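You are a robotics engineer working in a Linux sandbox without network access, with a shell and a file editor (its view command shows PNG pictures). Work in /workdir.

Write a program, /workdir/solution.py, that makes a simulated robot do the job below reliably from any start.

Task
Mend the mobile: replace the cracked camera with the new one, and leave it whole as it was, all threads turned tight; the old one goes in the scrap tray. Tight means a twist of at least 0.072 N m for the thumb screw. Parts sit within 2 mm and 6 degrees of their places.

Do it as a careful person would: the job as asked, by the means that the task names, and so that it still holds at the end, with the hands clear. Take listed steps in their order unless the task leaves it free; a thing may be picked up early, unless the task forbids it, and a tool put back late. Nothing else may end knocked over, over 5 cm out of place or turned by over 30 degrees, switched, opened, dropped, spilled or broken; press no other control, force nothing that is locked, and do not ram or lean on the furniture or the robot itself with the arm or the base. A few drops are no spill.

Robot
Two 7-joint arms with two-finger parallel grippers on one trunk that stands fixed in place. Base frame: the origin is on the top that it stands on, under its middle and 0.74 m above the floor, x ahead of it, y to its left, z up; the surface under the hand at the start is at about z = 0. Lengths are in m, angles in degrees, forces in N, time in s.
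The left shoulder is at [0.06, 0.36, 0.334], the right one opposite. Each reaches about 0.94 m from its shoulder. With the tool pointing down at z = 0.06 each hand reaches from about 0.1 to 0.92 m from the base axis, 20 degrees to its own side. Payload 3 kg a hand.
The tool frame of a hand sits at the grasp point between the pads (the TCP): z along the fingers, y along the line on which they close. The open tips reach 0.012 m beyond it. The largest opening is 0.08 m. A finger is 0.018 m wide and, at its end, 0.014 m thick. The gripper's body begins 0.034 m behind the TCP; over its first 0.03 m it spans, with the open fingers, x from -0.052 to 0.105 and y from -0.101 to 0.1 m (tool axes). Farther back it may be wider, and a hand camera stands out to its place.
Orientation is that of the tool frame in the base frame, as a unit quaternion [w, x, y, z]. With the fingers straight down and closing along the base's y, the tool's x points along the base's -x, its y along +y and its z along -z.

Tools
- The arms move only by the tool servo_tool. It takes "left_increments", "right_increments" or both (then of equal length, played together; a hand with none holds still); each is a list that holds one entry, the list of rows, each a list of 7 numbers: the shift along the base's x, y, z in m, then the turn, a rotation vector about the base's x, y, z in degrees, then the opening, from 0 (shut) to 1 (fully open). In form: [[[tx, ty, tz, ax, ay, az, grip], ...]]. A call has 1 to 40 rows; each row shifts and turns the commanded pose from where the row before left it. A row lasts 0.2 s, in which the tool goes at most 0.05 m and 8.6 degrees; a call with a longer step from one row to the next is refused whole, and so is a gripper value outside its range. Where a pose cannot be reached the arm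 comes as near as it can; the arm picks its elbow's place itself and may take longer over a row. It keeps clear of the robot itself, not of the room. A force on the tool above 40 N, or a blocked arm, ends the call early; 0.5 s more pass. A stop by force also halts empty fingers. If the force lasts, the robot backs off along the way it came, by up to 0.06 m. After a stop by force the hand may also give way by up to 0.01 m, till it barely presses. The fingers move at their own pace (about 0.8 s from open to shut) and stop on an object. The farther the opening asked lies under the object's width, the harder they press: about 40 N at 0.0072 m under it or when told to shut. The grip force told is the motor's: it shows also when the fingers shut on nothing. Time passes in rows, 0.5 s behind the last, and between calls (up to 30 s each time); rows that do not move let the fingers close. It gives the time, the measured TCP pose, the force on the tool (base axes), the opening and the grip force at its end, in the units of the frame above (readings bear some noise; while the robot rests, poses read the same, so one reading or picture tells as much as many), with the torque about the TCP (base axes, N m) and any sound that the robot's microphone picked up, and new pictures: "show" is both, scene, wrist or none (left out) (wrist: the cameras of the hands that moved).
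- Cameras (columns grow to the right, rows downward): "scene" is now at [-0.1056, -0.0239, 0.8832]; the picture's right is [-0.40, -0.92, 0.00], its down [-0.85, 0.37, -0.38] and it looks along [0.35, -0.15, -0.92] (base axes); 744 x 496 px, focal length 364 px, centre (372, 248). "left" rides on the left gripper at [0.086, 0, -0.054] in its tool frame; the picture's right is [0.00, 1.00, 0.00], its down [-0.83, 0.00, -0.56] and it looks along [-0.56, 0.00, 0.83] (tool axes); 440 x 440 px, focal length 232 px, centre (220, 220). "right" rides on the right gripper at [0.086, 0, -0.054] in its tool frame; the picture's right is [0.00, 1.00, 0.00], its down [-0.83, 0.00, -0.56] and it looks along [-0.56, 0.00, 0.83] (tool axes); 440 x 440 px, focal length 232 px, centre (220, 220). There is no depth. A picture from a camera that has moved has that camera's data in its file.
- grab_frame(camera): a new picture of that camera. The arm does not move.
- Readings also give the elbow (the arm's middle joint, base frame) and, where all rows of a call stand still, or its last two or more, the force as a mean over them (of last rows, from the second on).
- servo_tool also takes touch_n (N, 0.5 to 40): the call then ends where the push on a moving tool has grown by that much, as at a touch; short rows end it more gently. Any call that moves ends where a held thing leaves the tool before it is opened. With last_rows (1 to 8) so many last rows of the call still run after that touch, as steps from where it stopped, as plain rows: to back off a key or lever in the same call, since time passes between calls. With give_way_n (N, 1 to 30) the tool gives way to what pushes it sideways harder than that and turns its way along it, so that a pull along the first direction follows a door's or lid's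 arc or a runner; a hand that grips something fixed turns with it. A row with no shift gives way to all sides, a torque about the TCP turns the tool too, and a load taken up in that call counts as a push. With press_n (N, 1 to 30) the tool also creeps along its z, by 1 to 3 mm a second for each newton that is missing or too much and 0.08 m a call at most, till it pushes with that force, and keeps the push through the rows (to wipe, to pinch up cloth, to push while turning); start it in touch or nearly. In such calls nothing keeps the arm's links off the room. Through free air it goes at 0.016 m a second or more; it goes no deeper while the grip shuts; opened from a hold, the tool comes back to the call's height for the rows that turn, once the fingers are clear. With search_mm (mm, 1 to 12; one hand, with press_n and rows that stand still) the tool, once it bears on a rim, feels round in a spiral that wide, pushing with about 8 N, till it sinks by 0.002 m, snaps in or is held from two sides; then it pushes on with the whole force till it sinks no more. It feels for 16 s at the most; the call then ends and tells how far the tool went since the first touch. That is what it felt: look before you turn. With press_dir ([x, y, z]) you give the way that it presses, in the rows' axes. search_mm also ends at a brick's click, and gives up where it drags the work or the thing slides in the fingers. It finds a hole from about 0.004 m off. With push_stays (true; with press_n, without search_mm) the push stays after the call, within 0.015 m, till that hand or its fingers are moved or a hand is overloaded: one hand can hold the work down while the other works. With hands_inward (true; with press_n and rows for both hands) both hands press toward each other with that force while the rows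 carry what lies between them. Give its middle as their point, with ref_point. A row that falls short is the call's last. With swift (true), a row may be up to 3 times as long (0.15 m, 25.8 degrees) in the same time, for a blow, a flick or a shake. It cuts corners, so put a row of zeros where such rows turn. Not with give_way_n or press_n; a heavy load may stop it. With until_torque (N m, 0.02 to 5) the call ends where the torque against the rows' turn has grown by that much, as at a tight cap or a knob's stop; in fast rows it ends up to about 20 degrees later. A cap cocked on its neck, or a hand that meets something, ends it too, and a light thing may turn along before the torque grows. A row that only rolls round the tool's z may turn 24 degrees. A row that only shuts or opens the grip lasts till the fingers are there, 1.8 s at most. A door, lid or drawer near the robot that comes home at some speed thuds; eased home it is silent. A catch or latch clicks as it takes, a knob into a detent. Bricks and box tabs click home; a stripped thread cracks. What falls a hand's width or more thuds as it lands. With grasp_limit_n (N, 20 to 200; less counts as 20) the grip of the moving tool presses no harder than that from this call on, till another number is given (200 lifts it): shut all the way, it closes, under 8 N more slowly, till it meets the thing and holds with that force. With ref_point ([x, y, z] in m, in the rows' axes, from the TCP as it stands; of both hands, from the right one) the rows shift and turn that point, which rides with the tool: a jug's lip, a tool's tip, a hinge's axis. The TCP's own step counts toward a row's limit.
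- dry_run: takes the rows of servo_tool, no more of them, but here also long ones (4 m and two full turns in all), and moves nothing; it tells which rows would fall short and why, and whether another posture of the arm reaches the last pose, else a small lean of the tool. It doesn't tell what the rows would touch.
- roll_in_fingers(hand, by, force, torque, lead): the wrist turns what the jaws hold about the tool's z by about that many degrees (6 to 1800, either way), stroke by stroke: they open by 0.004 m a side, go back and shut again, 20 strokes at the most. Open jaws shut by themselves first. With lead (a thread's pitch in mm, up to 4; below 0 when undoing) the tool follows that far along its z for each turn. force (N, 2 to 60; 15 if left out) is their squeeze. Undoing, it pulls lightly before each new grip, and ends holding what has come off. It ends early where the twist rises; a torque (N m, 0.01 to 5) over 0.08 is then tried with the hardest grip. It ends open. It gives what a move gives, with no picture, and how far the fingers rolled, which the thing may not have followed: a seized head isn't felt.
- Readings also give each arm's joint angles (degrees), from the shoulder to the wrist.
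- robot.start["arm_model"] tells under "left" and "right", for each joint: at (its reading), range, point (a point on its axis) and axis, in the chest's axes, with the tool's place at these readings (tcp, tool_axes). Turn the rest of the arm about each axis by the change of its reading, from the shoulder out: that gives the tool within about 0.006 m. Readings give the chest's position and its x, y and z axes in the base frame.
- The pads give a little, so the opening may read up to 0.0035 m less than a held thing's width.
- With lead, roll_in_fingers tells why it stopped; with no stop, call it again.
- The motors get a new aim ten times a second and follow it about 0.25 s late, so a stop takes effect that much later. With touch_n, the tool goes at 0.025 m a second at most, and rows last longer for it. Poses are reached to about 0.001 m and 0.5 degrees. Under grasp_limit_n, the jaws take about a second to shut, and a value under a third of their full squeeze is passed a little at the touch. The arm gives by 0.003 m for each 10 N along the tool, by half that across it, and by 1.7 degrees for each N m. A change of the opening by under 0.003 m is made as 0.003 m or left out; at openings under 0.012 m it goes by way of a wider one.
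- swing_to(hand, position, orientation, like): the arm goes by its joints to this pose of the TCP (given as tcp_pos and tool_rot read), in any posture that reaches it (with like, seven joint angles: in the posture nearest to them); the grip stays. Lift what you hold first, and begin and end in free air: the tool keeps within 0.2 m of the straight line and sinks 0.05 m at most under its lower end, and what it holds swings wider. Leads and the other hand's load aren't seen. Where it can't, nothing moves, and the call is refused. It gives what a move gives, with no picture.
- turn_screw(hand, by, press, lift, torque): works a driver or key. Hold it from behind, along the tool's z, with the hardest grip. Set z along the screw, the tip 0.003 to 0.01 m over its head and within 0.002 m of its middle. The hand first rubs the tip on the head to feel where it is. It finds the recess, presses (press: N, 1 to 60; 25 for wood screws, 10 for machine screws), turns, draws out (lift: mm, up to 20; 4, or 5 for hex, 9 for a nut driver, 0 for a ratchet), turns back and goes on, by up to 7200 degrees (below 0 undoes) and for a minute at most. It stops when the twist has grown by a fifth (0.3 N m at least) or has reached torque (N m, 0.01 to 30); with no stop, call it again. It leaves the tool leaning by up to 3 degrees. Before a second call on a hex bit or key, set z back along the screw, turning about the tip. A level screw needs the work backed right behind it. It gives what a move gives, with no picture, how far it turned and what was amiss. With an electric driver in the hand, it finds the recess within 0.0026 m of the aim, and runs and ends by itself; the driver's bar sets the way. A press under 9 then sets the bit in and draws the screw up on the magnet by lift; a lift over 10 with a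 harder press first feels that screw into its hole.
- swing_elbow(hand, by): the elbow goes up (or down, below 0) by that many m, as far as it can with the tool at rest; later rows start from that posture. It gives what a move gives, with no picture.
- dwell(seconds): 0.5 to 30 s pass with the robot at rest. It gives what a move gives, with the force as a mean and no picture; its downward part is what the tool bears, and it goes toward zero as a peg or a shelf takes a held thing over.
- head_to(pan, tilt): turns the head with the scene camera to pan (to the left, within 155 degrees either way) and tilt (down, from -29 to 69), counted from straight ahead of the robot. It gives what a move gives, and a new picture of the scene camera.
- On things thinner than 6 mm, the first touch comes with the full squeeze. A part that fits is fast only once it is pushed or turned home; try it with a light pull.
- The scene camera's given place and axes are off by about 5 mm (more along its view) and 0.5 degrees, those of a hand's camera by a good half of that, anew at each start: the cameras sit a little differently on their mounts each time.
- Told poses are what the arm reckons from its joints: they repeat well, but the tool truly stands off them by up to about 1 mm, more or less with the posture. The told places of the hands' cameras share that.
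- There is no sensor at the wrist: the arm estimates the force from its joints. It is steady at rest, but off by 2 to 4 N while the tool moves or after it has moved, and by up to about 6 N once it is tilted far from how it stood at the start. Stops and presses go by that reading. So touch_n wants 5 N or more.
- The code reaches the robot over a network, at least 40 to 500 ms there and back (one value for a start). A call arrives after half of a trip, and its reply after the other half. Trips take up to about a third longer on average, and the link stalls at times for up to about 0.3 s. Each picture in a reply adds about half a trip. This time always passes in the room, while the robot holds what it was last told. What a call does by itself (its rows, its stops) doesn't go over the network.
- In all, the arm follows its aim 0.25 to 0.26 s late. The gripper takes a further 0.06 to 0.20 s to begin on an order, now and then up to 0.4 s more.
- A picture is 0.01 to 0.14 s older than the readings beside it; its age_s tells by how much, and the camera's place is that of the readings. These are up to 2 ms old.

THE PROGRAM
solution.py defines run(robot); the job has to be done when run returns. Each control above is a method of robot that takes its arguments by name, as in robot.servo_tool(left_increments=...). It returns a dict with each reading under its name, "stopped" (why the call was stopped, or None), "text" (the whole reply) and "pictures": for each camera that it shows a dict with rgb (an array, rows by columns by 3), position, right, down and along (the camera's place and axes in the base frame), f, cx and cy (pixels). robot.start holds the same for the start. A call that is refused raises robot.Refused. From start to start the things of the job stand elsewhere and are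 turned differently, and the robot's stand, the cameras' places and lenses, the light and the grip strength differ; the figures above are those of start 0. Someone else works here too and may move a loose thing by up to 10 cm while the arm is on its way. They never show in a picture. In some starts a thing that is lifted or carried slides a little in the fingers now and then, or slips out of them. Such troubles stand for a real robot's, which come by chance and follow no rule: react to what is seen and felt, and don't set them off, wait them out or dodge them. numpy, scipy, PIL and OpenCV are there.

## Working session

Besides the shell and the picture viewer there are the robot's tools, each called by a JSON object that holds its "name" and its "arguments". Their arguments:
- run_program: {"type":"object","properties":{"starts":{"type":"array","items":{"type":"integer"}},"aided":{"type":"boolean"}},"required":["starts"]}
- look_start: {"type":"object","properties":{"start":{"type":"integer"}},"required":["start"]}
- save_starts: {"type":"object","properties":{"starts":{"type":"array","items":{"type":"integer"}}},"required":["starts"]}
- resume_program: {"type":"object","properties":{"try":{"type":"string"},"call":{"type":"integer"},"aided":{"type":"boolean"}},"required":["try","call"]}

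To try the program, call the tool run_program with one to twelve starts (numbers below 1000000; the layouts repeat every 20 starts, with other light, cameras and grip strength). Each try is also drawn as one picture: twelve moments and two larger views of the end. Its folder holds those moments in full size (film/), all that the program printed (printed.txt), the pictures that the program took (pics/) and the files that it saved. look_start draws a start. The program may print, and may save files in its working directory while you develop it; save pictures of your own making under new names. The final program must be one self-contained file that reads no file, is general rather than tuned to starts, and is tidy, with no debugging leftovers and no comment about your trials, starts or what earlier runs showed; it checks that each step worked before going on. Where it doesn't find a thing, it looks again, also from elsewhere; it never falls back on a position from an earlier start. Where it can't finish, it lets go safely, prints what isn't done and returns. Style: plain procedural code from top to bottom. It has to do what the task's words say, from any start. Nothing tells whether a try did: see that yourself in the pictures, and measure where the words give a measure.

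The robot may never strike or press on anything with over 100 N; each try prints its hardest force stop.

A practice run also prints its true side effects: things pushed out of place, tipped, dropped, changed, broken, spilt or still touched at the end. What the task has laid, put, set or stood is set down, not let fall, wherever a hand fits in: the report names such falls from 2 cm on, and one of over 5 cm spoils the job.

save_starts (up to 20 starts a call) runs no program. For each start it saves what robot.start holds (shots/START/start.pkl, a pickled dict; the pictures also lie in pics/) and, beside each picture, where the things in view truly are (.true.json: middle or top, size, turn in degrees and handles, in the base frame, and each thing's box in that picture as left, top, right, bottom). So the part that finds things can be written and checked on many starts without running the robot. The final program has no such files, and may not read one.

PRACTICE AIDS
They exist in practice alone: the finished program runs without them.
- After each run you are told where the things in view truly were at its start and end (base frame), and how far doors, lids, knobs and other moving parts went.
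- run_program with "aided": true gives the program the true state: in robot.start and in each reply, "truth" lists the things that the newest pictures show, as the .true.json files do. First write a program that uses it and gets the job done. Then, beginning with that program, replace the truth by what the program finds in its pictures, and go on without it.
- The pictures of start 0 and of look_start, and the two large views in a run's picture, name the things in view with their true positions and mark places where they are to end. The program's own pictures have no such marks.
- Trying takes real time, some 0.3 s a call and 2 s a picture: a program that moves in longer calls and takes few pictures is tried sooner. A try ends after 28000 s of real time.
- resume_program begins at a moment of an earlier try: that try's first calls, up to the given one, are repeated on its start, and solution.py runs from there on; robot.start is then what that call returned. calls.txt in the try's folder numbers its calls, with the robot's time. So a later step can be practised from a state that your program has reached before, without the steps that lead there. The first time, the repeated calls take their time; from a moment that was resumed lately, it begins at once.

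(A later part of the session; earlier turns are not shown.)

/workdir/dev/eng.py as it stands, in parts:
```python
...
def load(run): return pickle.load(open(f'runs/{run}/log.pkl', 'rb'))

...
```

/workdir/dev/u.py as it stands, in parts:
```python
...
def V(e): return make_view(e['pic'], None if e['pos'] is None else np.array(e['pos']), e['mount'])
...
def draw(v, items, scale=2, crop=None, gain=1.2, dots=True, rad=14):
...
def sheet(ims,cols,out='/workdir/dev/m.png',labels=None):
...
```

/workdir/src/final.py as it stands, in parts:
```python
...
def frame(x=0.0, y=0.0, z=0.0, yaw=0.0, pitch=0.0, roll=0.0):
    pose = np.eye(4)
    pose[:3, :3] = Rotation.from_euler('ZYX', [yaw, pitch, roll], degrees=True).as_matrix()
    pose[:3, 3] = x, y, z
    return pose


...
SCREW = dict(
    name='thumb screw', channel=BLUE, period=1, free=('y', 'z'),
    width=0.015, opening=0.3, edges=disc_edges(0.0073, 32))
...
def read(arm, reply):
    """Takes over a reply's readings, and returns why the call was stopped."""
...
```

View /workdir/runs/037_start7/film.png

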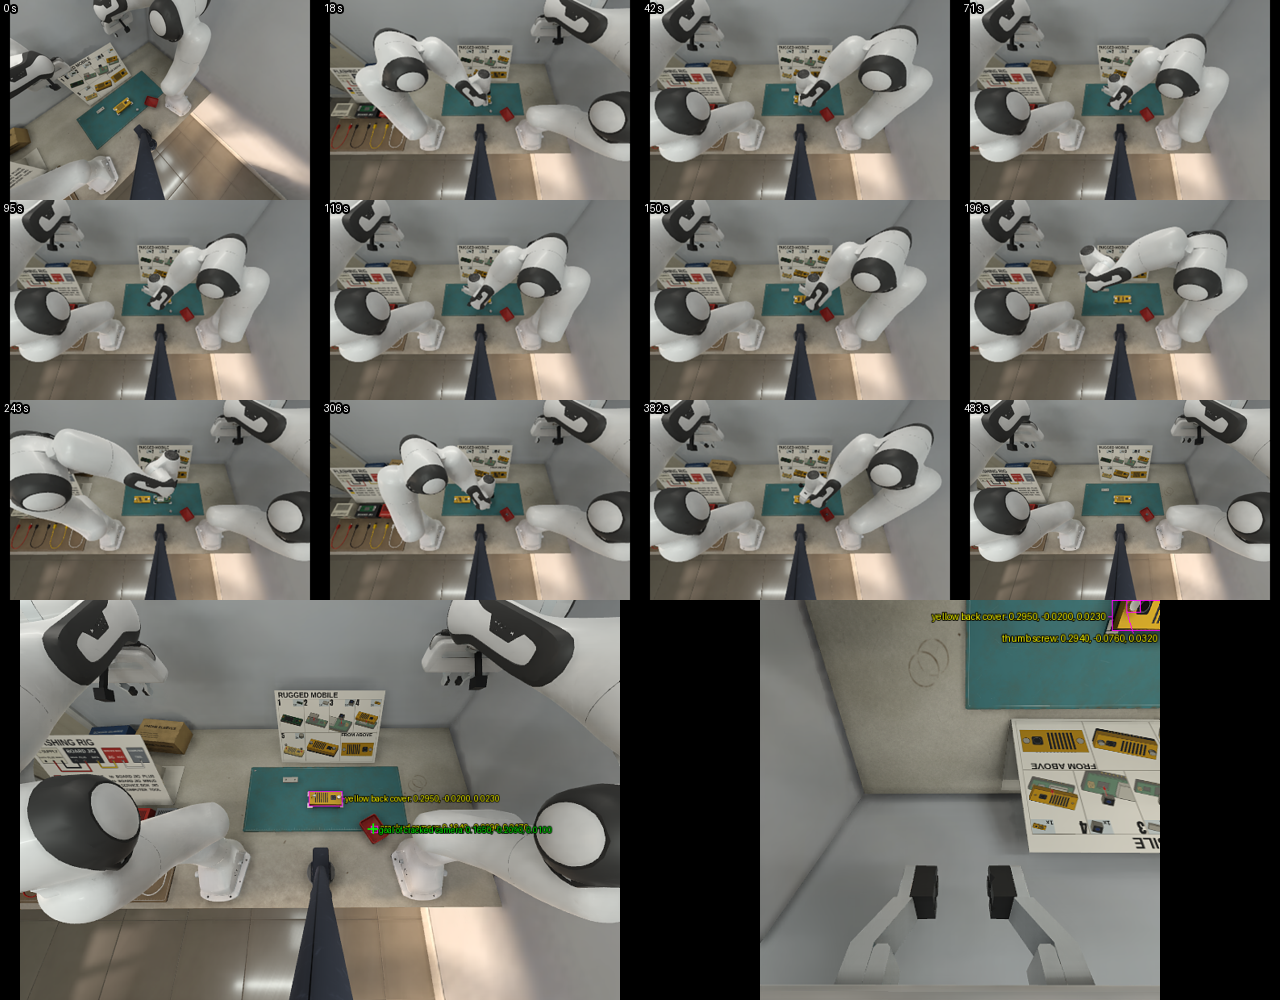

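```bash
cd /workdir && cat dev/u.py; cat dev/logm.py; python3 - <<'E'
import pickle
L=pickle.load(open('runs/037_start7/log.pkl','rb'))
for i,e in enumerate(L):
    if e['truth'] and i>=14:
        print(i,e['t'],e['tag'],[(t['centre'],t['foot_top_z'],t['tilt']) for t in e['truth'] if t['name']=='thumb screw'])
E
grep "^ *3[4-7][0-9].[0-9]" runs/037_start7/trace.txt | cut -c1-200
```

```text
import pickle,sys,glob
exec(open('/workdir/src/final.py').read())
from PIL import Image
np.set_printoptions(precision=2, suppress=True, linewidth=200)
_C={}
def L(run):
    if run not in _C: _C[run]=pickle.load(open(f'/workdir/runs/{run}/log.pkl','rb'))
    return _C[run]
def V(e): return make_view(e['pic'], None if e['pos'] is None else np.array(e['pos']), e['mount'])
def T(e,name):
    r=[t for t in (e['truth'] or []) if t['name']==name]
    return r[0] if r else None
def desc(P):
    return None if P is None else np.r_[P[:3, 3] * 1000, Rotation.from_matrix(P[:3, :3]).as_euler('ZYX', degrees=True)]
def draw(v, items, scale=2, crop=None, gain=1.2, dots=True, rad=14):
    im = np.clip(v['rgb'][...,:3] ** (1 / 2.2) * 255 * gain, 0, 255).astype(np.uint8)
    im = cv2.resize(im, None, fx=scale, fy=scale, interpolation=cv2.INTER_CUBIC)
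    for shape, pose in items:
        for u in project(v, placed(pose, shape['edges'][:, :3])):
            u = np.clip(u, -999, 999)
            if dots: cv2.circle(im, (int(((u[0] + 0.5) * scale - 0.5) * 16), int(((u[1] + 0.5) * scale - 0.5) * 16)), rad, (255, 0, 255), -1, cv2.LINE_AA, 4)
    if crop:
        cx,cy=(crop,crop) if np.isscalar(crop) else crop
        c = project(v, items[0][1][:3, 3]); c = np.clip(c, [cx,cy], [440-cx,440-cy]).astype(int)
        im = im[(c[1] - cy) * scale:(c[1] + cy) * scale, (c[0] - cx) * scale:(c[0] + cx) * scale]
    return np.ascontiguousarray(im)
def sheet(ims,cols,out='/workdir/dev/m.png',labels=None):
    h=max(i.shape[0] for i in ims); w=max(i.shape[1] for i in ims)
    M=np.zeros((h*((len(ims)+cols-1)//cols),w*cols,3),np.uint8)
    for k,i in enumerate(ims):
        i=i.copy()
        if labels: cv2.putText(i,labels[k],(3,14),cv2.FONT_HERSHEY_SIMPLEX,0.5,(255,255,0),1,cv2.LINE_AA)
        M[(k//cols)*h:(k//cols)*h+i.shape[0],(k%cols)*w:(k%cols)*w+i.shape[1]]=i
    Image.fromarray(M).save(out)
import pickle,sys,numpy as np
from PIL import Image, ImageDraw
def sheet(L,idx,out='dev/m.png',cols=4,scale=1.0,crop=None):
    ims=[]
    for i in idx:
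        e=L[i]; im=Image.fromarray(np.asarray(e['pic']['rgb']).astype(np.uint8))
        if crop: im=im.crop(crop)
        im=im.resize((int(im.width*scale),int(im.height*scale)),Image.BICUBIC)
        ImageDraw.Draw(im).text((3,3),'%d %s %s %s'%(i,e['tag'],e['hand'][0],e.get('pos')),fill=(255,255,0)); ims.append(im)
    w=max(i.width for i in ims);h=max(i.height for i in ims)
    M=Image.new('RGB',(w*cols,h*((len(ims)+cols-1)//cols)))
    for k,i in enumerate(ims): M.paste(i,((k%cols)*w,(k//cols)*h))
    M.save(out)
if __name__=='__main__':
    import argparse
    a=argparse.ArgumentParser();a.add_argument('log');a.add_argument('idx',nargs='*',type=int);a.add_argument('-c',type=int,default=4);a.add_argument('-s',type=float,default=1);a.add_argument('--crop',default=None)
    a=a.parse_args(); L=pickle.load(open(a.log,'rb'))
    if not a.idx: print(' | '.join('%d %s'%(i,e['tag']) for i,e in enumerate(L)))
    else: sheet(L,a.idx,cols=a.c,scale=a.s,crop=tuple(map(int,a.crop.split(','))) if a.crop else None)
14 201.5 look<look<look_over [([0.295, 0.035, 0.037], [0.028, 0.045], 0), ([0.296, -0.076, 0.037], [0.028, 0.045], 0)]
15 205.5 look<look<inspect [([0.295, 0.035, 0.037], [0.028, 0.045], 0), ([0.296, -0.076, 0.037], [0.028, 0.045], 0)]
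16 215.1 look<look<check_load [([0.296, 0.035, 0.057], [0.048, 0.065], 0), ([0.296, -0.076, 0.057], [0.048, 0.065], 0)]
17 220.6 look<look<check_load [([0.296, 0.205, 0.057], [0.049, 0.066], 0), ([0.297, 0.094, 0.057], [0.049, 0.066], 0)]
18 232.1 look<look<look_over [([0.295, 0.205, 0.024], [0.015, 0.032], 0), ([0.297, 0.094, 0.024], [0.015, 0.032], 0)]
19 235.6 look<look<inspect [([0.295, 0.205, 0.024], [0.015, 0.032], 0), ([0.297, 0.094, 0.024], [0.015, 0.032], 0)]
20 245.7 look<look<look_over [([0.295, 0.205, 0.024], [0.015, 0.032], 0), ([0.297, 0.094, 0.024], [0.015, 0.032], 0)]
21 249.0 look<look<look_over [([0.295, 0.205, 0.024], [0.015, 0.032], 0), ([0.297, 0.094, 0.024], [0.015, 0.032], 0)]
22 252.7 look<look<inspect [([0.295, 0.205, 0.024], [0.015, 0.032], 0), ([0.297, 0.094, 0.024], [0.015, 0.032], 0)]
23 254.7 look<look<inspect [([0.295, 0.205, 0.024], [0.015, 0.032], 0), ([0.297, 0.094, 0.024], [0.015, 0.032], 0)]
24 266.4 look<look<put_in_tray [([0.295, 0.205, 0.024], [0.015, 0.032], 0), ([0.297, 0.094, 0.024], [0.015, 0.032], 0)]
25 277.9 look<look<look_over [([0.295, 0.205, 0.024], [0.015, 0.032], 0), ([0.297, 0.094, 0.024], [0.015, 0.032], 0)]
26 280.0 look<look<look_over [([0.295, 0.205, 0.024], [0.015, 0.032], 0), ([0.297, 0.094, 0.024], [0.015, 0.032], 0)]
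27 282.6 look<look<look_over [([0.295, 0.205, 0.024], [0.015, 0.032], 0), ([0.297, 0.094, 0.024], [0.015, 0.032], 0)]
28 285.5 look<look<look_inside [([0.295, 0.205, 0.024], [0.015, 0.032], 0), ([0.297, 0.094, 0.024], [0.015, 0.032], 0)]
29 289.2 look<look<inspect [([0.295, 0.205, 0.024], [0.015, 0.032], 0), ([0.297, 0.094, 0.024], [0.015, 0.032], 0)]
30 291.3 look<look<inspect [([0.295, 0.205, 0.024], [0.015, 0.032], 0), ([0.297, 0.094, 0.024], [0.015, 0.032], 0)]
31 310.2 look<look<look_over [([0.295, 0.205, 0.024], [0.015, 0.032], 0), ([0.297, 0.094, 0.024], [0.015, 0.032], 0)]
32 312.6 look<look<look_inside [([0.295, 0.205, 0.024], [0.015, 0.032], 0), ([0.297, 0.094, 0.024], [0.015, 0.032], 0)]
33 315.4 look<look<inspect [([0.295, 0.205, 0.024], [0.015, 0.032], 0), ([0.297, 0.094, 0.024], [0.015, 0.032], 0)]
34 317.5 look<look<inspect [([0.295, 0.205, 0.024], [0.015, 0.032], 0), ([0.297, 0.094, 0.024], [0.015, 0.032], 0)]
35 326.5 look<look<look_inside [([0.295, 0.205, 0.024], [0.015, 0.032], 0), ([0.297, 0.094, 0.024], [0.015, 0.032], 0)]
36 329.2 look<look<look_over [([0.295, 0.205, 0.024], [0.015, 0.032], 0), ([0.297, 0.094, 0.024], [0.015, 0.032], 0)]
37 333.9 look<look<inspect [([0.295, 0.205, 0.024], [0.015, 0.032], 0), ([0.297, 0.094, 0.024], [0.015, 0.032], 0)]
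38 343.7 look<look<check_load [([0.296, 0.205, 0.058], [0.05, 0.067], 0), ([0.297, 0.094, 0.058], [0.05, 0.067], 0)]
39 349.1 look<look<check_load [([0.295, 0.035, 0.051], [0.043, 0.06], 0), ([0.293, -0.076, 0.052], [0.043, 0.06], 0)]
40 353.0 look<look<check_load [([0.295, 0.035, 0.058], [0.049, 0.066], 0), ([0.295, -0.076, 0.057], [0.049, 0.066], 0)]
41 357.6 look<look<check_load [([0.294, 0.035, 0.045], [0.036, 0.053], 0), ([0.295, -0.076, 0.044], [0.036, 0.053], 0)]
42 366.1 look<look<look_over [([0.296, 0.027, 0.039], [0.029, 0.05], 90), ([0.294, -0.075, 0.037], [0.028, 0.045], 0)]
43 370.2 look<look<inspect [([0.296, 0.027, 0.039], [0.029, 0.05], 90), ([0.294, -0.075, 0.037], [0.028, 0.045], 0)]
44 375.0 look<look<look_at_screw [([0.296, 0.027, 0.039], [0.029, 0.05], 90), ([0.294, -0.075, 0.037], [0.028, 0.045], 0)]
45 469.7 look<look<look_at_screw [([0.3, 0.027, 0.039], [0.031, 0.048], 90), ([0.294, -0.076, 0.032], [0.024, 0.041], 0)]
46 473.2 look<look<look_at_screw [([0.3, 0.027, 0.039], [0.031, 0.048], 90), ([0.294, -0.076, 0.032], [0.024, 0.041], 0)]
47 478.4 look<look<look_at_screw [([0.3, 0.027, 0.039], [0.031, 0.048], 90), ([0.294, -0.076, 0.032], [0.024, 0.041], 0)]
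 341.6   #202 move<take<put_on_cover r [0.2958, 0.149, 0.0556] w 0.0578 F [0.7, 1.4, -1.2] J [61, 30, 4, 124, -4, 27, -22] 
 343.7 v38 find_near check_load<take<put_on_cover cover [295.6 149.3 57.9 | -90.4 0.0 -0.1] 0.87 true [([0.296, 0.149], 0.058, -89.0, 0)]
 343.7 = check_load (True, '[0.1 0.1 1.6 | -179.8 -0.1 -0.0]')
 347.1   #206 move<carry<lower_cover r [0.2937, -0.0214, 0.0548] w 0.0574 F [1.0, 0.5, -0.4] J [53, 15, 2, 153, -3, 13, -32] 
 349.1 v39 find_near check_load<carry<lower_cover cover [293.7 -20.9 51.2 | -92.0 -0.3 0.0] 0.94 true [([0.294, -0.021], 0.051, -91.0, 0)]
 349.1 = check_load (True, '[0.2 0.1 -3.6 | 179.1 0.0 0.0]')
 350.9   #210 move<carry<lower_cover r [0.2947, -0.0207, 0.061] w 0.0574 F [0.4, -0.1, -1.4] J [52, 14, 3, 153, -2, 13, -33] 
 353.0 v40 find_near check_load<carry<lower_cover cover [294.4 -20.4 57.2 | -91.5 0.2 0.0] 0.94 true [([0.295, -0.02], 0.057, -91.0, 0)]
 353.0 = check_load (True, '[0.2 0.1 -3.6 | 179.2 0.0 0.0]')
 355.6   #214 move<lower_cover<put_on_cover r [0.2938, -0.0208, 0.0477] w 0.0574 F [0.7, 0.8, -0.9] J [52, 16, 2, 152, -2, 11, -33] 
 357.6 v41 find_near check_load<lower_cover<put_on_cover cover [293.7 -20.6 44.2 | -91.0 0.2 -0.0] 0.94 true [([0.294, -0.021], 0.044, -90.0, 0)]
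 357.6 = check_load (True, '[0.2 0.1 -3.6 | 179.1 -0.0 0.2]')
 359.4   #218 move<lower_cover<put_on_cover r [0.2941, -0.0207, 0.0455] w 0.0574 F [1.9, -0.3, -1.9] J [53, 17, 2, 152, -3, 11, -32] 
 360.1   #219 move<lower_cover<put_on_cover r [0.2941, -0.0205, 0.0448] w 0.0574 F [1.2, 0.2, -0.6] J [53, 17, 2, 152, -3, 11, -32] 
 360.9   #220 move<lower_cover<put_on_cover r [0.2941, -0.0206, 0.0447] w 0.0574 F [1.4, 0.3, -0.4] J [52, 17, 2, 152, -3, 11, -33] 
 361.6   #221 move<lower_cover<put_on_cover r [0.2942, -0.0208, 0.0432] w 0.0574 F [0.4, 0.5, -0.4] J [53, 17, 2, 152, -3, 11, -32] 
 361.6 = release cover at [294.1 -20.6 39.6 | -91.1 -0.2 0.1]
 362.8   #222 set_grip<release<release r [0.2942, -0.0207, 0.0433] w 0.0799 F [0.5, 0.5, 0.2] J [53, 17, 2, 152, -3, 11, -32] 
 364.1   #223 move<release<release r [0.2939, -0.0208, 0.0936] w 0.0799 F [0.9, -0.1, -0.7] J [52, 7, 3, 154, -2, 19, -33] 
 365.1   #224 move<reach<travel r [0.2934, -0.0212, 0.1302] w 0.0799 F [0.6, -0.2, -0.6] J [50, 0, 5, 154, 0, 25, -50] 
 366.1 v42 spot seek<locate_cover<put_on_cover cover [294.4 -20.0 32.3 | -91.2 -0.1 0.1] 0.97 true [([0.295, -0.02], 0.032, -90.0, 0)]
 369.1   #227 move<reach<travel r [0.2947, -0.0196, 0.0807] w 0.0799 F [1.0, 0.1, -0.2] J [51, 10, 4, 153, -3, 18, -31] 
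 370.2 v43 find_near inspect<locate_cover<put_on_cover cover [294.3 -20.1 32.0 | -91.3 -0.1 -0.0] 0.97 true [([0.295, -0.02], 0.032, -90.0, 0)]
 370.2 = inspect (True, None, 0.017, '[294.3 -20.1 32.0 | -91.3 -0.1 -0.0]')
 373.9   #230 move<reach<travel r [0.2934, -0.0755, 0.0757] w 0.0244 F [0.4, 0.1, 0.3] J [60, 6, -9, 161, 4, 13, 49] 
 375.0 v44 find_near look_at_screw<do_up_screws cover [295.3 -20.0 32.1 | -91.3 -0.2 -0.1] 0.92 true [([0.295, -0.02], 0.032, -90.0, 0)]
 375.0 = look_at_screw ('12.8', [([0.296, 0.027], 0.05, 179.0, 90), ([0.294, -0.075], 0.045, 89.0, 0)])
```

```bash
cd /workdir && ls runs | tr '\n' ' '; cat dev/x_cycle.py; cat dev/state21.py | cut -c1-200; for r in runs/02[1-9]* runs/03[0-5]*; do echo "== $r"; head -c 1500 $r/printed.txt; done
```

```text
002_start0 003_start0 004_start0 005_start0 006_start0 007_start0 008_start0 009_start0 010_start0 011_start0 012_start0 013_start0 014_start20 014_start21 014_start23 014_start28 014_start31 014_start34 015_start22 015_start25 015_start27 015_start30 016_start21 016_start25 016_start29 016_start38 017_start22 017_start24 017_start25 017_start26 017_start27 017_start28 017_start30 017_start32 017_start33 017_start35 017_start36 017_start37 018_start25 019_start22 019_start24 019_start26 019_start27 019_start28 019_start30 019_start32 019_start33 020_start21 021_start21 022_start21 023_start21 024_start21 025_start21 026_start21 027_start21 028_start21 029_start21 030_start21 031_start21 032_start21 033_start21 034_start21 035_start21 036_start14 036_start25 036_start38 036_start7 037_start7 
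def _st(arm):
    r = arm['robot'].grab_frame(camera='right')
    make_view(r['pictures']['right'], arm['pose'][:3, 3], MOUNT)
    g = lambda n: sorted([t for t in r['truth'] if t['name'] == n], key=lambda t: t['centre'][1])
    return g('yellow back cover'), g('thumb screw'), g('rugged mobile')
def _s(ts): return [(*[round(1000 * c) for c in t['centre'][:2] + t['foot_top_z'][1:]], round(t['yaw']), t['tilt']) for t in ts]
def _run(robot):
    import os
    rng = np.random.default_rng(int.from_bytes(os.urandom(4), 'big'))
    arm = make_arm(robot, 'right'); arm.update(grip=0, mount=MOUNT, load=COVER, in_hand=IN_HAND)
    job = dict(robot=robot, right=arm, mobile=MOBILE)
    for k in range(30):
        dx, dy = np.round(rng.uniform(-1, 1, 2) * 0.3, 1)
        goal = job['mobile'] @ frame(dy / 1000, dx / 1000, 0.0085)
        move(arm, raised(goal, 0.006) @ np.linalg.inv(arm['in_hand']), pace=0.005)
        ends = [[SCREW_X, 0, -0.008], [-SCREW_X, 0, -0.008]]
        for n in range(15):
            move(arm, goal @ np.linalg.inv(arm['in_hand']), pace=0.003)
            off = placed(arm['pose'] @ arm['in_hand'], ends) - placed(goal, ends)
            if np.linalg.norm(off[:, :2], axis=1).max() < 0.00035 and abs(off[:, 2]).max() < 0.001: break
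        at = np.linalg.inv(job['mobile']) @ arm['pose'] @ arm['in_hand']
        set_grip(arm, 1.0)
        move(arm, level(arm['pose'], 0.08), pace=0.02)
        c, s, m = _st(arm)
        print(k, n, _d(at), _s(c), _s(s), _s(m))
        if len(s) < 2 or max(t['tilt'] for t in s) > 20: break
        cover = find_near(look(arm), COVER, job['mobile'])
        if not is_closed(cover): print('not closed', _d(cover)); break
        job['mobile'] = level(cover, COVER_Z)
        up = arm['pose']
        for side in (-1, 1):
            hole = job['mobile'] @ frame(side * SCREW_X)
            hand = frame(*hole[:2, 3], COVER_Z + 0.0175, 60)
            move(arm, level(hand, 0.064), 0.3); move(arm, hand, pace=0.006)
            servo(arm, [[0] * 7] + [[0, 0, 0, 0, 0, -24, 0]] * 4 + [[0, 0, 0, 0, 0, 0, 0]] + [[0, 0, 0.0001, 0, 0, 24, 0]] * 7 + [[0, 0, 0, 0, 0, 0, 0]] + [[0, 0, 0, 0, 0, 0, 0.3]] + [[0, 0, 0, 0, 0, -24, 0.3]] * 3 + [[0, 0, 0.015, 0, 0, 0, 0.3]], grasp_limit_n=20)
        hand = job['mobile'] @ frame(z=-0.001, yaw=180)
        move(arm, level(hand, 0.064), 1.0); move(arm, hand, pace=0.008)
        set_grip(arm, 0, grasp_limit_n=30)
        arm['in_hand'] = frame(0, 0, (np.linalg.inv(arm['pose']) @ job['mobile'])[2, 3], 180)
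        move(arm, raised(arm['pose'], 0.025), pace=0.005)
        c, s, m = _st(arm)
        if m and m[0]['foot_top_z'][0] > 0.008: print('mobile lifted', _s(m)); break
MOBILE=np.array([[0.00814736604662238, 0.999966809662452, 0.0, 0.29538083328029674], [-0.999966809662452, 0.008147366046622377, 0.0, 0.0809256310589906], [0.0, 0.0, 1.0, 0.032], [0.0, 0.0, 0.0, 1.0]])
IN_HAND=np.array([[-0.9999961363298027, 0.0013812774495493333, -0.0024123428599015814, -4.220694733768349e-05], [-0.0013907240718480445, -0.9999913548947554, 0.003918676091040102, 7.420487694198563e-0
MOUNT=np.array([-0.0020649989194734134, -0.0015689466501366978, 0.0032637313023276817, -0.002449436379963886, 0.0055629901928681376, 0.0034079452115819693])
== runs/021_start21
down [295.7 81.2 31.8 | 90.5 -0.2 0.5] [('yellow', [0.295, 0.081, 0.024], [0.015, 0.032], 0), ('thumb ', [0.295, 0.136, 0.037], [0.028, 0.045], 0), ('thumb ', [0.295, 0.025, 0.037], [0.028, 0.045], 0)]
open [295.7 81.3 31.7 | 90.5 -0.2 0.5] [('yellow', [0.295, 0.081, 0.024], [0.015, 0.032], 0), ('thumb ', [0.295, 0.136, 0.037], [0.028, 0.045], 0), ('thumb ', [0.295, 0.025, 0.037], [0.028, 0.045], 0)]
up [296.0 80.5 81.8 | 90.5 -0.2 0.5] [('yellow', [0.295, 0.081, 0.024], [0.015, 0.032], 0), ('thumb ', [0.295, 0.136, 0.037], [0.028, 0.045], 0), ('thumb ', [0.295, 0.025, 0.037], [0.028, 0.045], 0)]
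== runs/022_start21
time_s: 397.5
left_tcp_pos: [0.4198, 0.4799, 0.4499]
left_tool_rot: [0.002, 0.003, 1.0, 0.002]
left_ft_force: [0.4, 0.4, 0.1]
left_moment: [-0.05, 0.04, -0.15]
left_gripper_width: 0.0286
left_finger_force: 0.1
left_joint angles: [-19.7, -32.8, 1.1, 133.1, 0.5, 79.5, -19.2]
left_elbow: [-0.0349, 0.3239, 0.6441]
right_tcp_pos: [0.2957, 0.0809, 0.0316]
right_tool_rot: [0.003, 0.709, -0.705, 0.001]
right_ft_force: [1.5, -0.4, -0.3]
right_moment: [0.05, 0.18, -0.1]
right_gripper_width: 0.0574
right_finger_force: 27.6
right_joint angles: [59.9, 26.8, 1.7, 135.2, -2.2, 18.4, -26.8]
right_elbow: [0.1661, -0.1718, 0.5791]
right joints allow a turn about the tool's z of: [190.0, -220.0]
chest position: [0.0002, 0.0001, 0.3341]
chest axes: [[1.0, 0.0, 0.0], [0.0, 1.0, 0.0], [0.0, 0.0, 1.0]]
head pan, tilt: [0.0, 66.1]
stopped in row 18 (right hand): the force on the tool changed by as much as was asked; the commanded pose now lies on the row's line, as far along as the tool got
down [295.7 80.9 31.6 | 90.3 0.3 0.2] [('yellow', [0.295, 0.081, 0.024], [0.015, 0.033], 0), ('thumb ', [0.26, 0.22, 0.014], [0.005, 0.022], 90)]
open [295.7 80.8 31.6 | 90.3 -0.2 0.2] [('yellow', [0.295, 0.081, 0.024], [0.015, 0.032], 0), ('thumb ', [0.261, 0.22, 0.013], [0.005, 0.022], 90)]
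up [295.6 80.4 81.8 | 90.3 -0.2 0.2] [('yellow', [0.295, 0.081, 0.024], [0.015, 0.032], 0), ('thumb ', [0.261, 0.22, 0.013], [0.005, 0.022], 90)]
== runs/023_start21
[295.6 81.3 54.5 | 90.5 0.2 0.5]
[[-0.0, -0.0, -0.0015, 0.0, -0.0, -0.0], [-0.0, -0.0, -0.0015, 0.0, -0.0, -0.0], [-0.0, -0.0, -0.0015, 0.0, -0.0, -0.0], [-0.0, -0.0001, -0.0014, 0.0, -0.0, -0.0], [-0.0, 0.0, -0.0015, 0.0, -0.1, -0.0], [-0.0, 0.0, -0.0015, 0.0, 0.0, -0.0], [-0.0, -0.0, -0.0015, 0.0, 0.0, -0.0], [-0.0001, -0.0, -0.0015, 0.0, 0.0, -0.0], [0.0, -0.0, -0.0015, 0.0, -0.0, -0.0], [0.0, -0.0001, -0.0015, 0.0, -0.0, -0.0], [0.0, 0.0, -0.0015, 0.0, -0.0, -0.1], [0.0, 0.0, -0.0014, 0.0, -0.0, 0.0], [0.0, -0.0, -0.0015, 0.0, -0.1, 0.0], [0.0, -0.0, -0.0015, 0.0, 0.0, 0.0], [-0.0, -0.0, -0.0015, 0.0, 0.0, 0.0], [-0.0, -0.0001, -0.0015, 0.0, 0.0, 0.0], [-0.0, 0.0, -0.0015, 0.0, -0.0, 0.0], [-0.0, 0.0, -0.0015, 0.0, -0.0, 0.0], [-0.0, -0.0, -0.0014, 0.0, -0.0, 0.0], [-0.0, -0.0, -0.0015, 0.0, -0.0, 0.0], [-0.0, -0.0, -0.0015, 0.0, -0.1, 0.0]]
down [295.8 81.2 31.5 | 90.4 -0.0 0.3] [('yellow', [0.295, 0.081, 0.024], [0.015, 0.032], 0), ('thumb ', [0.297, 0.125, 0.04], [0.031, 0.049], 90), ('thumb ', [0.296, 0.025, 0.037], [0.028, 0.045], 0)]
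== runs/024_start21
Traceback (most recent call last):
  File "solution.py", line 1038, in run
    _run(_Proxy(robot))
    ~~~~^^^^^^^^^^^^^^^
  File "solution.py", line 1054, in _run
    _tr(arm, 'a')
    ~~~^^^^^^^^^^
  File "solution.py", line 1050, in _tr
    print(tag, _d(arm['pose']), r['right_ft_force'], r['right_moment'], [(t['centre'], t['foot_top_z'][1], t['yaw'], t['tilt']) for t in r['truth'] if t['name'] in ('thumb screw', 'yellow back cover')])
                                ~^^^^^^^^^^^^^^^^^^
KeyError: 'right_ft_force'
== runs/025_start21
a [295.6 81.5 45.5 | 90.5 0.3 0.5] [([0.295, 0.081, 0.038], 0.047, -89.0, 1), ([0.295, 0.137, 0.046], 0.055, 105.0, 1), ([0.296, 0.026, 0.047], 0.056, 97.0, 0)]
0 [295.8 81.6 44.0 | 90.5 0.3 0.5] [([0.295, 0.081, 0.036], 0.045, -89.0, 1), ([0.295, 0.137, 0.045], 0.053, 105.0, 1), ([0.296, 0.026, 0.046], 0.054, 97.0, 0)]
1 [295.8 81.5 42.8 | 90.5 0.3 0.5] [([0.295, 0.081, 0.035], 0.044, -89.0, 0), ([0.295, 0.137, 0.044], 0.052, 105.0, 1), ([0.296, 0.026, 0.044], 0.053, 97.0, 0)]
2 [295.7 81.5 41.7 | 90.5 0.2 0.5] [([0.295, 0.081, 0.034], 0.043, -89.0, 0), ([0.295, 0.137, 0.043], 0.051, 105.0, 1), ([0.296, 0.026, 0.043], 0.052, 97.0, 0)]
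3 [295.7 81.4 41.8 | 90.5 0.3 0.5] [([0.295, 0.081, 0.034], 0.043, -89.0, 0), ([0.295, 0.137, 0.043], 0.051, 105.0, 1), ([0.296, 0.026, 0.043], 0.052, 97.0, 0)]
4 [295.7 81.5 40.5 | 90.5 0.2 0.5] [([0.295, 0.081, 0.033], 0.042, -89.0, 0), ([0.295, 0.137, 0.041], 0.05, 105.0, 1), ([0.296, 0.026, 0.042], 0.051, 97.0, 0)]
5 [295.6 81.4 39.6 | 90.5 0.2 0.5] [([0.295, 0.081, 0.032], 0.041, -89.0, 0), ([0.295, 0.137, 0.04], 0.049, 105.0, 1), ([0.296, 0.026, 0.041], 0.05, 97.0, 0)]
6 [295.7 81.6 38.2 | 90.5 0.3 0.5] [([0.295, 0.081, 0.03], 0.04, -89.0, 0), ([0.295, 0.137, 0.039], 0.048, 105.0, 1), ([0.296, 0.026, 0.04], 0.048, 97.0, 0)]
7 [295.7 81.2 36.8 | 90.5 0.3 0.5] [([0.295, 0.081, 0.029], 0.038, -89.0, 1), ([0.295, 0.136, 0.038], 0.046, 122.0, 0), ([0.296, 0.025, 0.038], 0.047, 82.0, 1)]
8 [295.7 80.9 35.4 | 90.5 -0.1 0.6] [([0.295, 0.081, 0.02== runs/026_start21
0 0 [295.2 81.1 41.9 | 90.6 -0.2 -0.0] [296.3 80.2 33.1 | 90.2 -0.2 0.3] [(296, 25, 45, 97.0, 0), (295, 136, 45, 109.0, 0)] [0, 4]
0 0 [295.9 81.1 42.0 | 90.6 0.3 0.3] [295.9 80.9 34.0 | 90.6 -0.1 0.2] [(295, 25, 45, 98.0, 0), (294, 136, 45, 109.0, 0)] [1, 0]
0 0 [295.8 81.5 41.9 | 90.1 -0.2 0.8] [295.6 80.4 34.4 | 90.6 -0.1 0.2] [(295, 24, 45, 98.0, 0), (294, 135, 45, 109.0, 0)] [0, 0]
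0 0 [295.1 80.6 42.1 | 90.1 -0.1 0.2] [295.8 81.2 33.2 | 90.6 -0.1 0.2] [(295, 25, 45, 98.0, 0), (295, 136, 45, 109.0, 0)] [0, 0]
0 0 [295.7 80.7 42.1 | 90.1 -0.0 0.3] [295.6 80.9 34.2 | 90.6 -0.5 0.3] [(295, 25, 45, 98.0, 0), (295, 136, 45, 109.0, 0)] [0, 0]
0 0 [295.5 81.4 41.9 | 90.2 -0.0 0.3] [296.1 81.1 33.0 | 90.6 -0.1 0.2] [(296, 25, 45, 97.0, 0), (296, 136, 45, 109.0, 0)] [-1, 0]
0 -0.3 [294.9 80.0 41.7 | 90.1 -0.1 0.7] [295.8 80.7 34.8 | 90.3 0.1 0.4] [(295, 24, 45, 97.0, 0), (295, 135, 45, 109.0, 0)] [0, 0]
0 0.3 [295.9 81.5 42.4 | 90.6 -0.0 0.3] [295.8 81.0 33.8 | 90.6 -0.1 0.1] [(296, 25, 45, 98.0, 0), (295, 136, 45, 109.0, 0)] [1, 0]
0.3 0 [295.3 80.4 42.5 | 90.6 -0.5 0.3] [296.0 81.5 36.1 | 90.5 -0.1 0.2] [(296, 25, 45, 98.0, 0), (295, 136, 45, 109.0, 0)] [0, 0]
-0.3 0 [296.0 81.8 42.0 | 90.5 -0.1 0.2] [295.6 80.8 34.2 | 90.5 -0.2 0.5] [(295, 25, 45, 98.0, 0), (294, 136, 45, 109.0, 0)] [0, 0]
0 -0.3 [295.7 80.0 41.4 | 90.5 -0.0 0.2] [295.7 81.1 35.4 | 90.4 0.2 0.1] [(295, 24, 45, 97.0, 0), (295, 135, 45, 109.0, 0)] [-1, 0]
0 0.3 [294.8 80.5 41.9 | 90.5 0.1 0.1] [296.1 82.1 36.1 |== runs/027_start21
a [295.0 81.2 39.5 | 90.5 0.3 0.5] [0.1, 1.0, -0.6] [-0.04, 0.15, 0.04] [('yel', 295, 81, 23, 41, -89.0, 1), ('thu', 294, 137, 32, 49, 105.0, 1), ('thu', 295, 26, 33, 50, 97.0, 0), ('rug', 295, 81, 6, 29, -90.0, 0)]
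0 [295.0 81.2 39.5 | 90.5 0.3 0.5] [0.1, 0.9, -0.6] [-0.03, 0.16, 0.05] [('yel', 295, 81, 23, 41, -89.0, 1), ('thu', 294, 137, 32, 49, 105.0, 1), ('thu', 295, 26, 33, 50, 97.0, 0), ('rug', 295, 81, 6, 29, -90.0, 0)]
1 [295.2 81.4 38.3 | 90.5 0.3 0.5] [1.1, 1.2, 0.1] [-0.03, 0.23, 0.03] [('yel', 295, 81, 22, 40, -89.0, 0), ('thu', 294, 137, 31, 48, 105.0, 1), ('thu', 295, 26, 31, 49, 97.0, 0), ('rug', 295, 81, 6, 29, -90.0, 0)]
2 [295.2 81.4 38.3 | 90.5 0.3 0.5] [1.1, 1.3, 0.2] [-0.04, 0.24, 0.04] [('yel', 295, 81, 22, 40, -89.0, 0), ('thu', 294, 137, 31, 48, 105.0, 1), ('thu', 295, 26, 31, 49, 97.0, 0), ('rug', 295, 81, 6, 29, -90.0, 0)]
3 [295.2 81.4 38.3 | 90.5 0.3 0.5] [1.1, 1.3, 0.3] [-0.04, 0.23, 0.04] [('yel', 295, 81, 22, 40, -89.0, 1), ('thu', 294, 137, 31, 48, 105.0, 1), ('thu', 295, 26, 31, 49, 97.0, 0), ('rug', 295, 81, 6, 29, -90.0, 0)]
4 [295.2 81.4 38.3 | 90.5 0.3 0.5] [1.2, 1.3, 0.2] [-0.06, 0.25, 0.03] [('yel', 295, 81, 22, 40, -89.0, 0), ('thu', 294, 137, 31, 48, 105.0, 1), ('thu', 295, 26, 31, 49, 97.0, 0), ('rug', 295, 81, 6, 29, -90.0, 0)]
5 [295.1 81.3 37.2 | 90.5 0.2 0.5] [1.7, 0.2, -0.4] [-0.03, 0.38, 0.03] [('yel', 295, 81, 20, 39, -89.0, 1), ('thu', 236, 269, 0, 24, 94.0, 52), ('thu', 295, 26, 30, 48, 97.0, 1), ('rug', 295, 81, 6, 29, -90.== runs/028_start21
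0.0 0.5 0.5 [295.7 81.0 40.4 | 90.5 -0.2 0.5]
[]
open [295.7 81.0 40.4 | 90.5 -0.2 0.5] [('yel', 295, 81, 15, 32, -89.0, 0), ('thu', 294, 136, 28, 45, 105.0, 0), ('thu', 295, 25, 28, 45, 97.0, 0), ('rug', 295, 81, 6, 29, -90.0, 0)]
== runs/029_start21
0.2 -0.3 0.9 [295.7 80.5 41.1 | 90.5 -0.2 0.5]
[]
open [295.7 80.5 41.1 | 90.5 -0.2 0.5] [('yel', 295, 80, 15, 32, -89.0, 0), ('thu', 294, 136, 28, 45, 105.0, 0), ('thu', 295, 25, 28, 45, 97.0, 0), ('rug', 295, 81, 6, 29, -90.0, 0)]
== runs/030_start21
0.8 0.5 -0.6 [296.1 81.2 39.7 | 90.5 -0.2 0.5]
[]
open [296.1 81.2 39.7 | 90.5 -0.2 0.5] [('yel', 295, 81, 15, 32, -90.0, 0), ('thu', 295, 136, 28, 45, 105.0, 0), ('thu', 295, 25, 28, 45, 90.0, 0), ('rug', 295, 81, 6, 29, -90.0, 0)]
== runs/031_start21
0 [0.2 0.8 8.3 | -0.5 0.3 0.1] [(295, 80, 32, -90, 0)] [(296, 25, 45, 96, 0), (295, 136, 45, 96, 0)] [(295, 81, 29, -90, 0)]
Traceback (most recent call last):
  File "solution.py", line 1038, in run
    _run(_Proxy(robot))
    ~~~~^^^^^^^^^^^^^^^
  File "solution.py", line 1078, in _run
    servo(arm, [[0] * 7] + [[0, 0, 0.0003, 0, 0, 24, 0]] * 5 + [[0, 0, -0.0015, 0, 0, 0, 0]] * 1 + [[0, 0, 0, 0, 0, 0, 0]] + [[0, 0, 0, 0, 0, 0, 0.3]] + [[0, 0, 0.003, 0, 0, -24, 0.3]] * 5, grasp_limit_n=20)
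    ~~~~~^^^^^^^^^^^^^^^^^^^^^^^^^^^^^^^^^^^^^^^^^^^^^^^^^^^^^^^^^^^^^^^^^^^^^^^^^^^^^^^^^^^^^^^^^^^^^^^^^^^^^^^^^^^^^^^^^^^^^^^^^^^^^^^^^^^^^^^^^^^^^^^^^^^^^^^^^^^^^^^^^^^^^^^^^^^^^^^^^^^^^^^^^^^^^^^^^^^^^^
  File "solution.py", line 372, in servo
    if read(arm, arm['robot'].servo_tool(**increments, **options)):
                 ~~~~~~~~~~~~~~~~~~~~~~~^^^^^^^^^^^^^^^^^^^^^^^^^
  File "solution.py", line 990, in g
    r = f(**kw); s.n += 1
Refused: row 10 steps farther than a row can; nothing moved
== runs/032_start21
0 [-0.2 -0.6 9.1 | -0.2 -0.6 0.5] [(294, 81, 32, -90, 0)] [(295, 25, 45, 90, 0), (294, 136, 45, 105, 0)] [(295, 81, 29, -90, 0)]
mobile lifted [(295, 80, 50, -90, 0)]
== runs/033_start21
dropped [295.5 80.8 79.9 | 90.5 0.2 0.1] 0.0795 [1.7, -0.6, 0.5] [0.05, 0.26, -0.11] [(295, 80, 32, -89, 0)] [(295, 25, 45, 101, 0), (295, 136, 45, 104, 0)] [(295, 81, 29, -90, 0)]
gripped [296.1 25.3 49.4 | 0.2 0.0 -0.1] 0.0143 [-0.5, 0.0, -0.5] [-0.08, 0.35, -0.1] [(295, 80, 32, -89, 0)] [(295, 25, 45, 102, 0)] [(295, 81, 29, -90, 0)]
ccw60 [295.8 24.8 49.4 | 60.1 -0.1 -0.2] 0.0143 [0.6, -2.2, -0.5] [0.19, 0.53, -0.15] [(295, 80, 32, -89, 0)] [(296, 25, 45, 103, 0)] [(295, 81, 29, -89, 0)]
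ccw60 [295.9 25.1 49.5 | 120.0 0.1 -0.1] 0.0139 [0.5, -0.9, 0.8] [-0.03, 0.45, 0.05] [(295, 80, 32, -89, 0)] [(296, 25, 45, 103, 0)] [(295, 81, 29, -89, 0)]
ccw60 [295.4 25.0 49.8 | -179.9 -0.1 -0.2] 0.0143 [-1.0, 0.7, 3.1] [-0.18, 0.38, -0.37] [(295, 80, 32, -89, 0)] [(296, 25, 45, 103, 0)] [(295, 81, 29, -89, 0)]
lift [295.5 24.6 51.4 | -179.9 -0.1 -0.0] 0.0143 [0.7, 1.6, -2.1] [-0.1, 0.44, -0.34] [(295, 80, 34, -89, 1)] [(296, 25, 47, 103, 1)] [(295, 80, 31, -89, 1)]
down [295.5 25.0 49.8 | -179.9 -0.1 -0.2] 0.0143 [1.3, 0.4, 1.4] [-0.07, 0.45, -0.18] [(295, 80, 32, -89, 0)] [(296, 25, 45, 103, 0)] [(295, 81, 29, -89, 0)]
cw120 [295.9 25.5 49.7 | 60.1 -0.2 0.0] 0.0143 [1.1, -0.7, -0.2] [0.13, 0.29, -0.28] [(295, 80, 32, -90, 0)] [(295, 25, 45, -17, 0)] [(295, 80, 29, -90, 0)]
ccw180 [295.8 25.0 49.7 | -119.8 -0.1 0.2] 0.0143 [-0.1, -0.4, 0.8] [0.18, 0.15, -0.2] [(295, 80, 32, -89, 0)] [(295, 25, 45, 162, 0)] [(295, 81, 29, -89, 0)]
lift [295.7 25.2 52.3 | -119.8 -0.1 0.2] 0.0143 [1.6, == runs/034_start21
0 [1.3 -0.1 9.4 | 0.3 -0.7 -0.3] [(295, 81, 32, -90, 0)] [(295, 25, 45, 97, 0), (294, 136, 45, 107, 0)] [(295, 81, 29, -90, 0)]
1 [1.0 -0.9 8.7 | -0.5 -0.2 -0.2] [(294, 80, 32, -90, 0)] [(302, 31, 50, 135, 90), (295, 136, 45, -180, 0)] [(295, 80, 29, -90, 0)]
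== runs/035_start21
0 7 [-0.0 -0.3 8.5 | 0.0 0.1 -0.1] [(295, 81, 32, -90, 0)] [(295, 25, 45, 97, 0), (294, 136, 45, 105, 0)] [(295, 81, 29, -90, 0)]
1 14 [0.3 0.3 9.0 | -0.3 -0.4 0.1] [(295, 80, 32, -89, 0)] [(295, 25, 45, 169, 0), (294, 136, 45, 177, 0)] [(295, 81, 29, -89, 0)]
2 2 [-0.0 -0.1 8.2 | 0.1 0.0 0.0] [(295, 80, 32, -89, 0)] [(296, 24, 45, -110, 0), (294, 135, 45, -110, 0)] [(295, 80, 29, -89, 0)]
3 13 [-0.1 0.4 8.1 | 0.1 -0.2 0.3] [(294, 80, 32, -90, 0)] [(294, 25, 45, -44, 0), (295, 136, 45, -44, 0)] [(295, 80, 29, -90, 0)]
4 1 [0.2 0.2 9.1 | 0.1 -0.3 0.2] [(294, 80, 32, -90, 0)] [(294, 25, 45, 22, 0), (295, 136, 45, 33, 0)] [(295, 81, 29, -90, 0)]
5 1 [0.2 0.3 8.8 | -0.0 0.2 0.1] [(294, 80, 32, -90, 0)] [(294, 25, 45, 95, 0), (294, 136, 45, 105, 0)] [(294, 81, 29, -90, 0)]
6 7 [0.4 0.4 8.2 | -0.1 0.4 -0.2] [(295, 81, 32, -90, 0)] [(294, 25, 45, 143, 0), (294, 136, 45, -175, 0)] [(294, 81, 29, -90, 0)]
7 1 [0.2 -0.2 9.0 | -0.3 0.0 0.3] [(294, 81, 32, -90, 0)] [(294, 25, 45, -145, 0), (294, 136, 45, -94, 0)] [(294, 81, 29, -90, 0)]
8 2 [-0.1 -0.1 8.5 | -0.1 0.1 -0.1] [(294, 81, 32, -90, 0)] [(295, 25, 45, -74, 0), (294, 136, 45, -32, 0)] [(294, 81, 29, -90, 0)]
9 1 [-0.0 -0.1 8.8 | 0.1 0.1 -0.1] [(295, 81, 32, -89, 0)] [(295, 25, 45, -3, 0), (294, 136, 45, 40, 0)] [(295, 81, 29, -90, 0)]
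10 0 [0.3 -0.3 9.1 | 0.0 0.0 0.0] [(295, 81, 32, -90, 0)] [(295, 25, 45, 73, 0), (295, 136, 45, 112, 0)] [(295, 81, 29, -90, 0)]
11 3 [-0.2 -0.1 8.6 | 0.0 0.1 0.1] [(295, 81, 32, -90, 0)] [(295, 25,
```

```bash
cd /workdir && python3 - <<'E'
exec(open('dev/u.py').read())
Lg=L('037_start7')
ims=[]
for i in (42,43,44,45,46,47):
    e=Lg[i]; v=V(e)
    t=[t for t in e['truth'] if t['name']=='thumb screw' and t['tilt']>20][0]
    print(t)
    ims.append(draw(v,[(SCREW,frame(*t['centre']))],scale=4,crop=55,dots=False))
sheet(ims,3)
E
```

```text
{'name': 'thumb screw', 'centre': [0.296, 0.027, 0.039], 'size': [0.015, 0.015, 0.017], 'yaw': 179.0, 'tilt': 90, 'foot_top_z': [0.029, 0.05]}
{'name': 'thumb screw', 'centre': [0.296, 0.027, 0.039], 'size': [0.015, 0.015, 0.017], 'yaw': 179.0, 'tilt': 90, 'foot_top_z': [0.029, 0.05]}
{'name': 'thumb screw', 'centre': [0.296, 0.027, 0.039], 'size': [0.015, 0.015, 0.017], 'yaw': 179.0, 'tilt': 90, 'foot_top_z': [0.029, 0.05]}
{'name': 'thumb screw', 'centre': [0.3, 0.027, 0.039], 'size': [0.015, 0.015, 0.017], 'yaw': 179.0, 'tilt': 90, 'foot_top_z': [0.031, 0.048]}
{'name': 'thumb screw', 'centre': [0.3, 0.027, 0.039], 'size': [0.015, 0.015, 0.017], 'yaw': 179.0, 'tilt': 90, 'foot_top_z': [0.031, 0.048]}
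{'name': 'thumb screw', 'centre': [0.3, 0.027, 0.039], 'size': [0.015, 0.015, 0.017], 'yaw': 179.0, 'tilt': 90, 'foot_top_z': [0.031, 0.048]}
```

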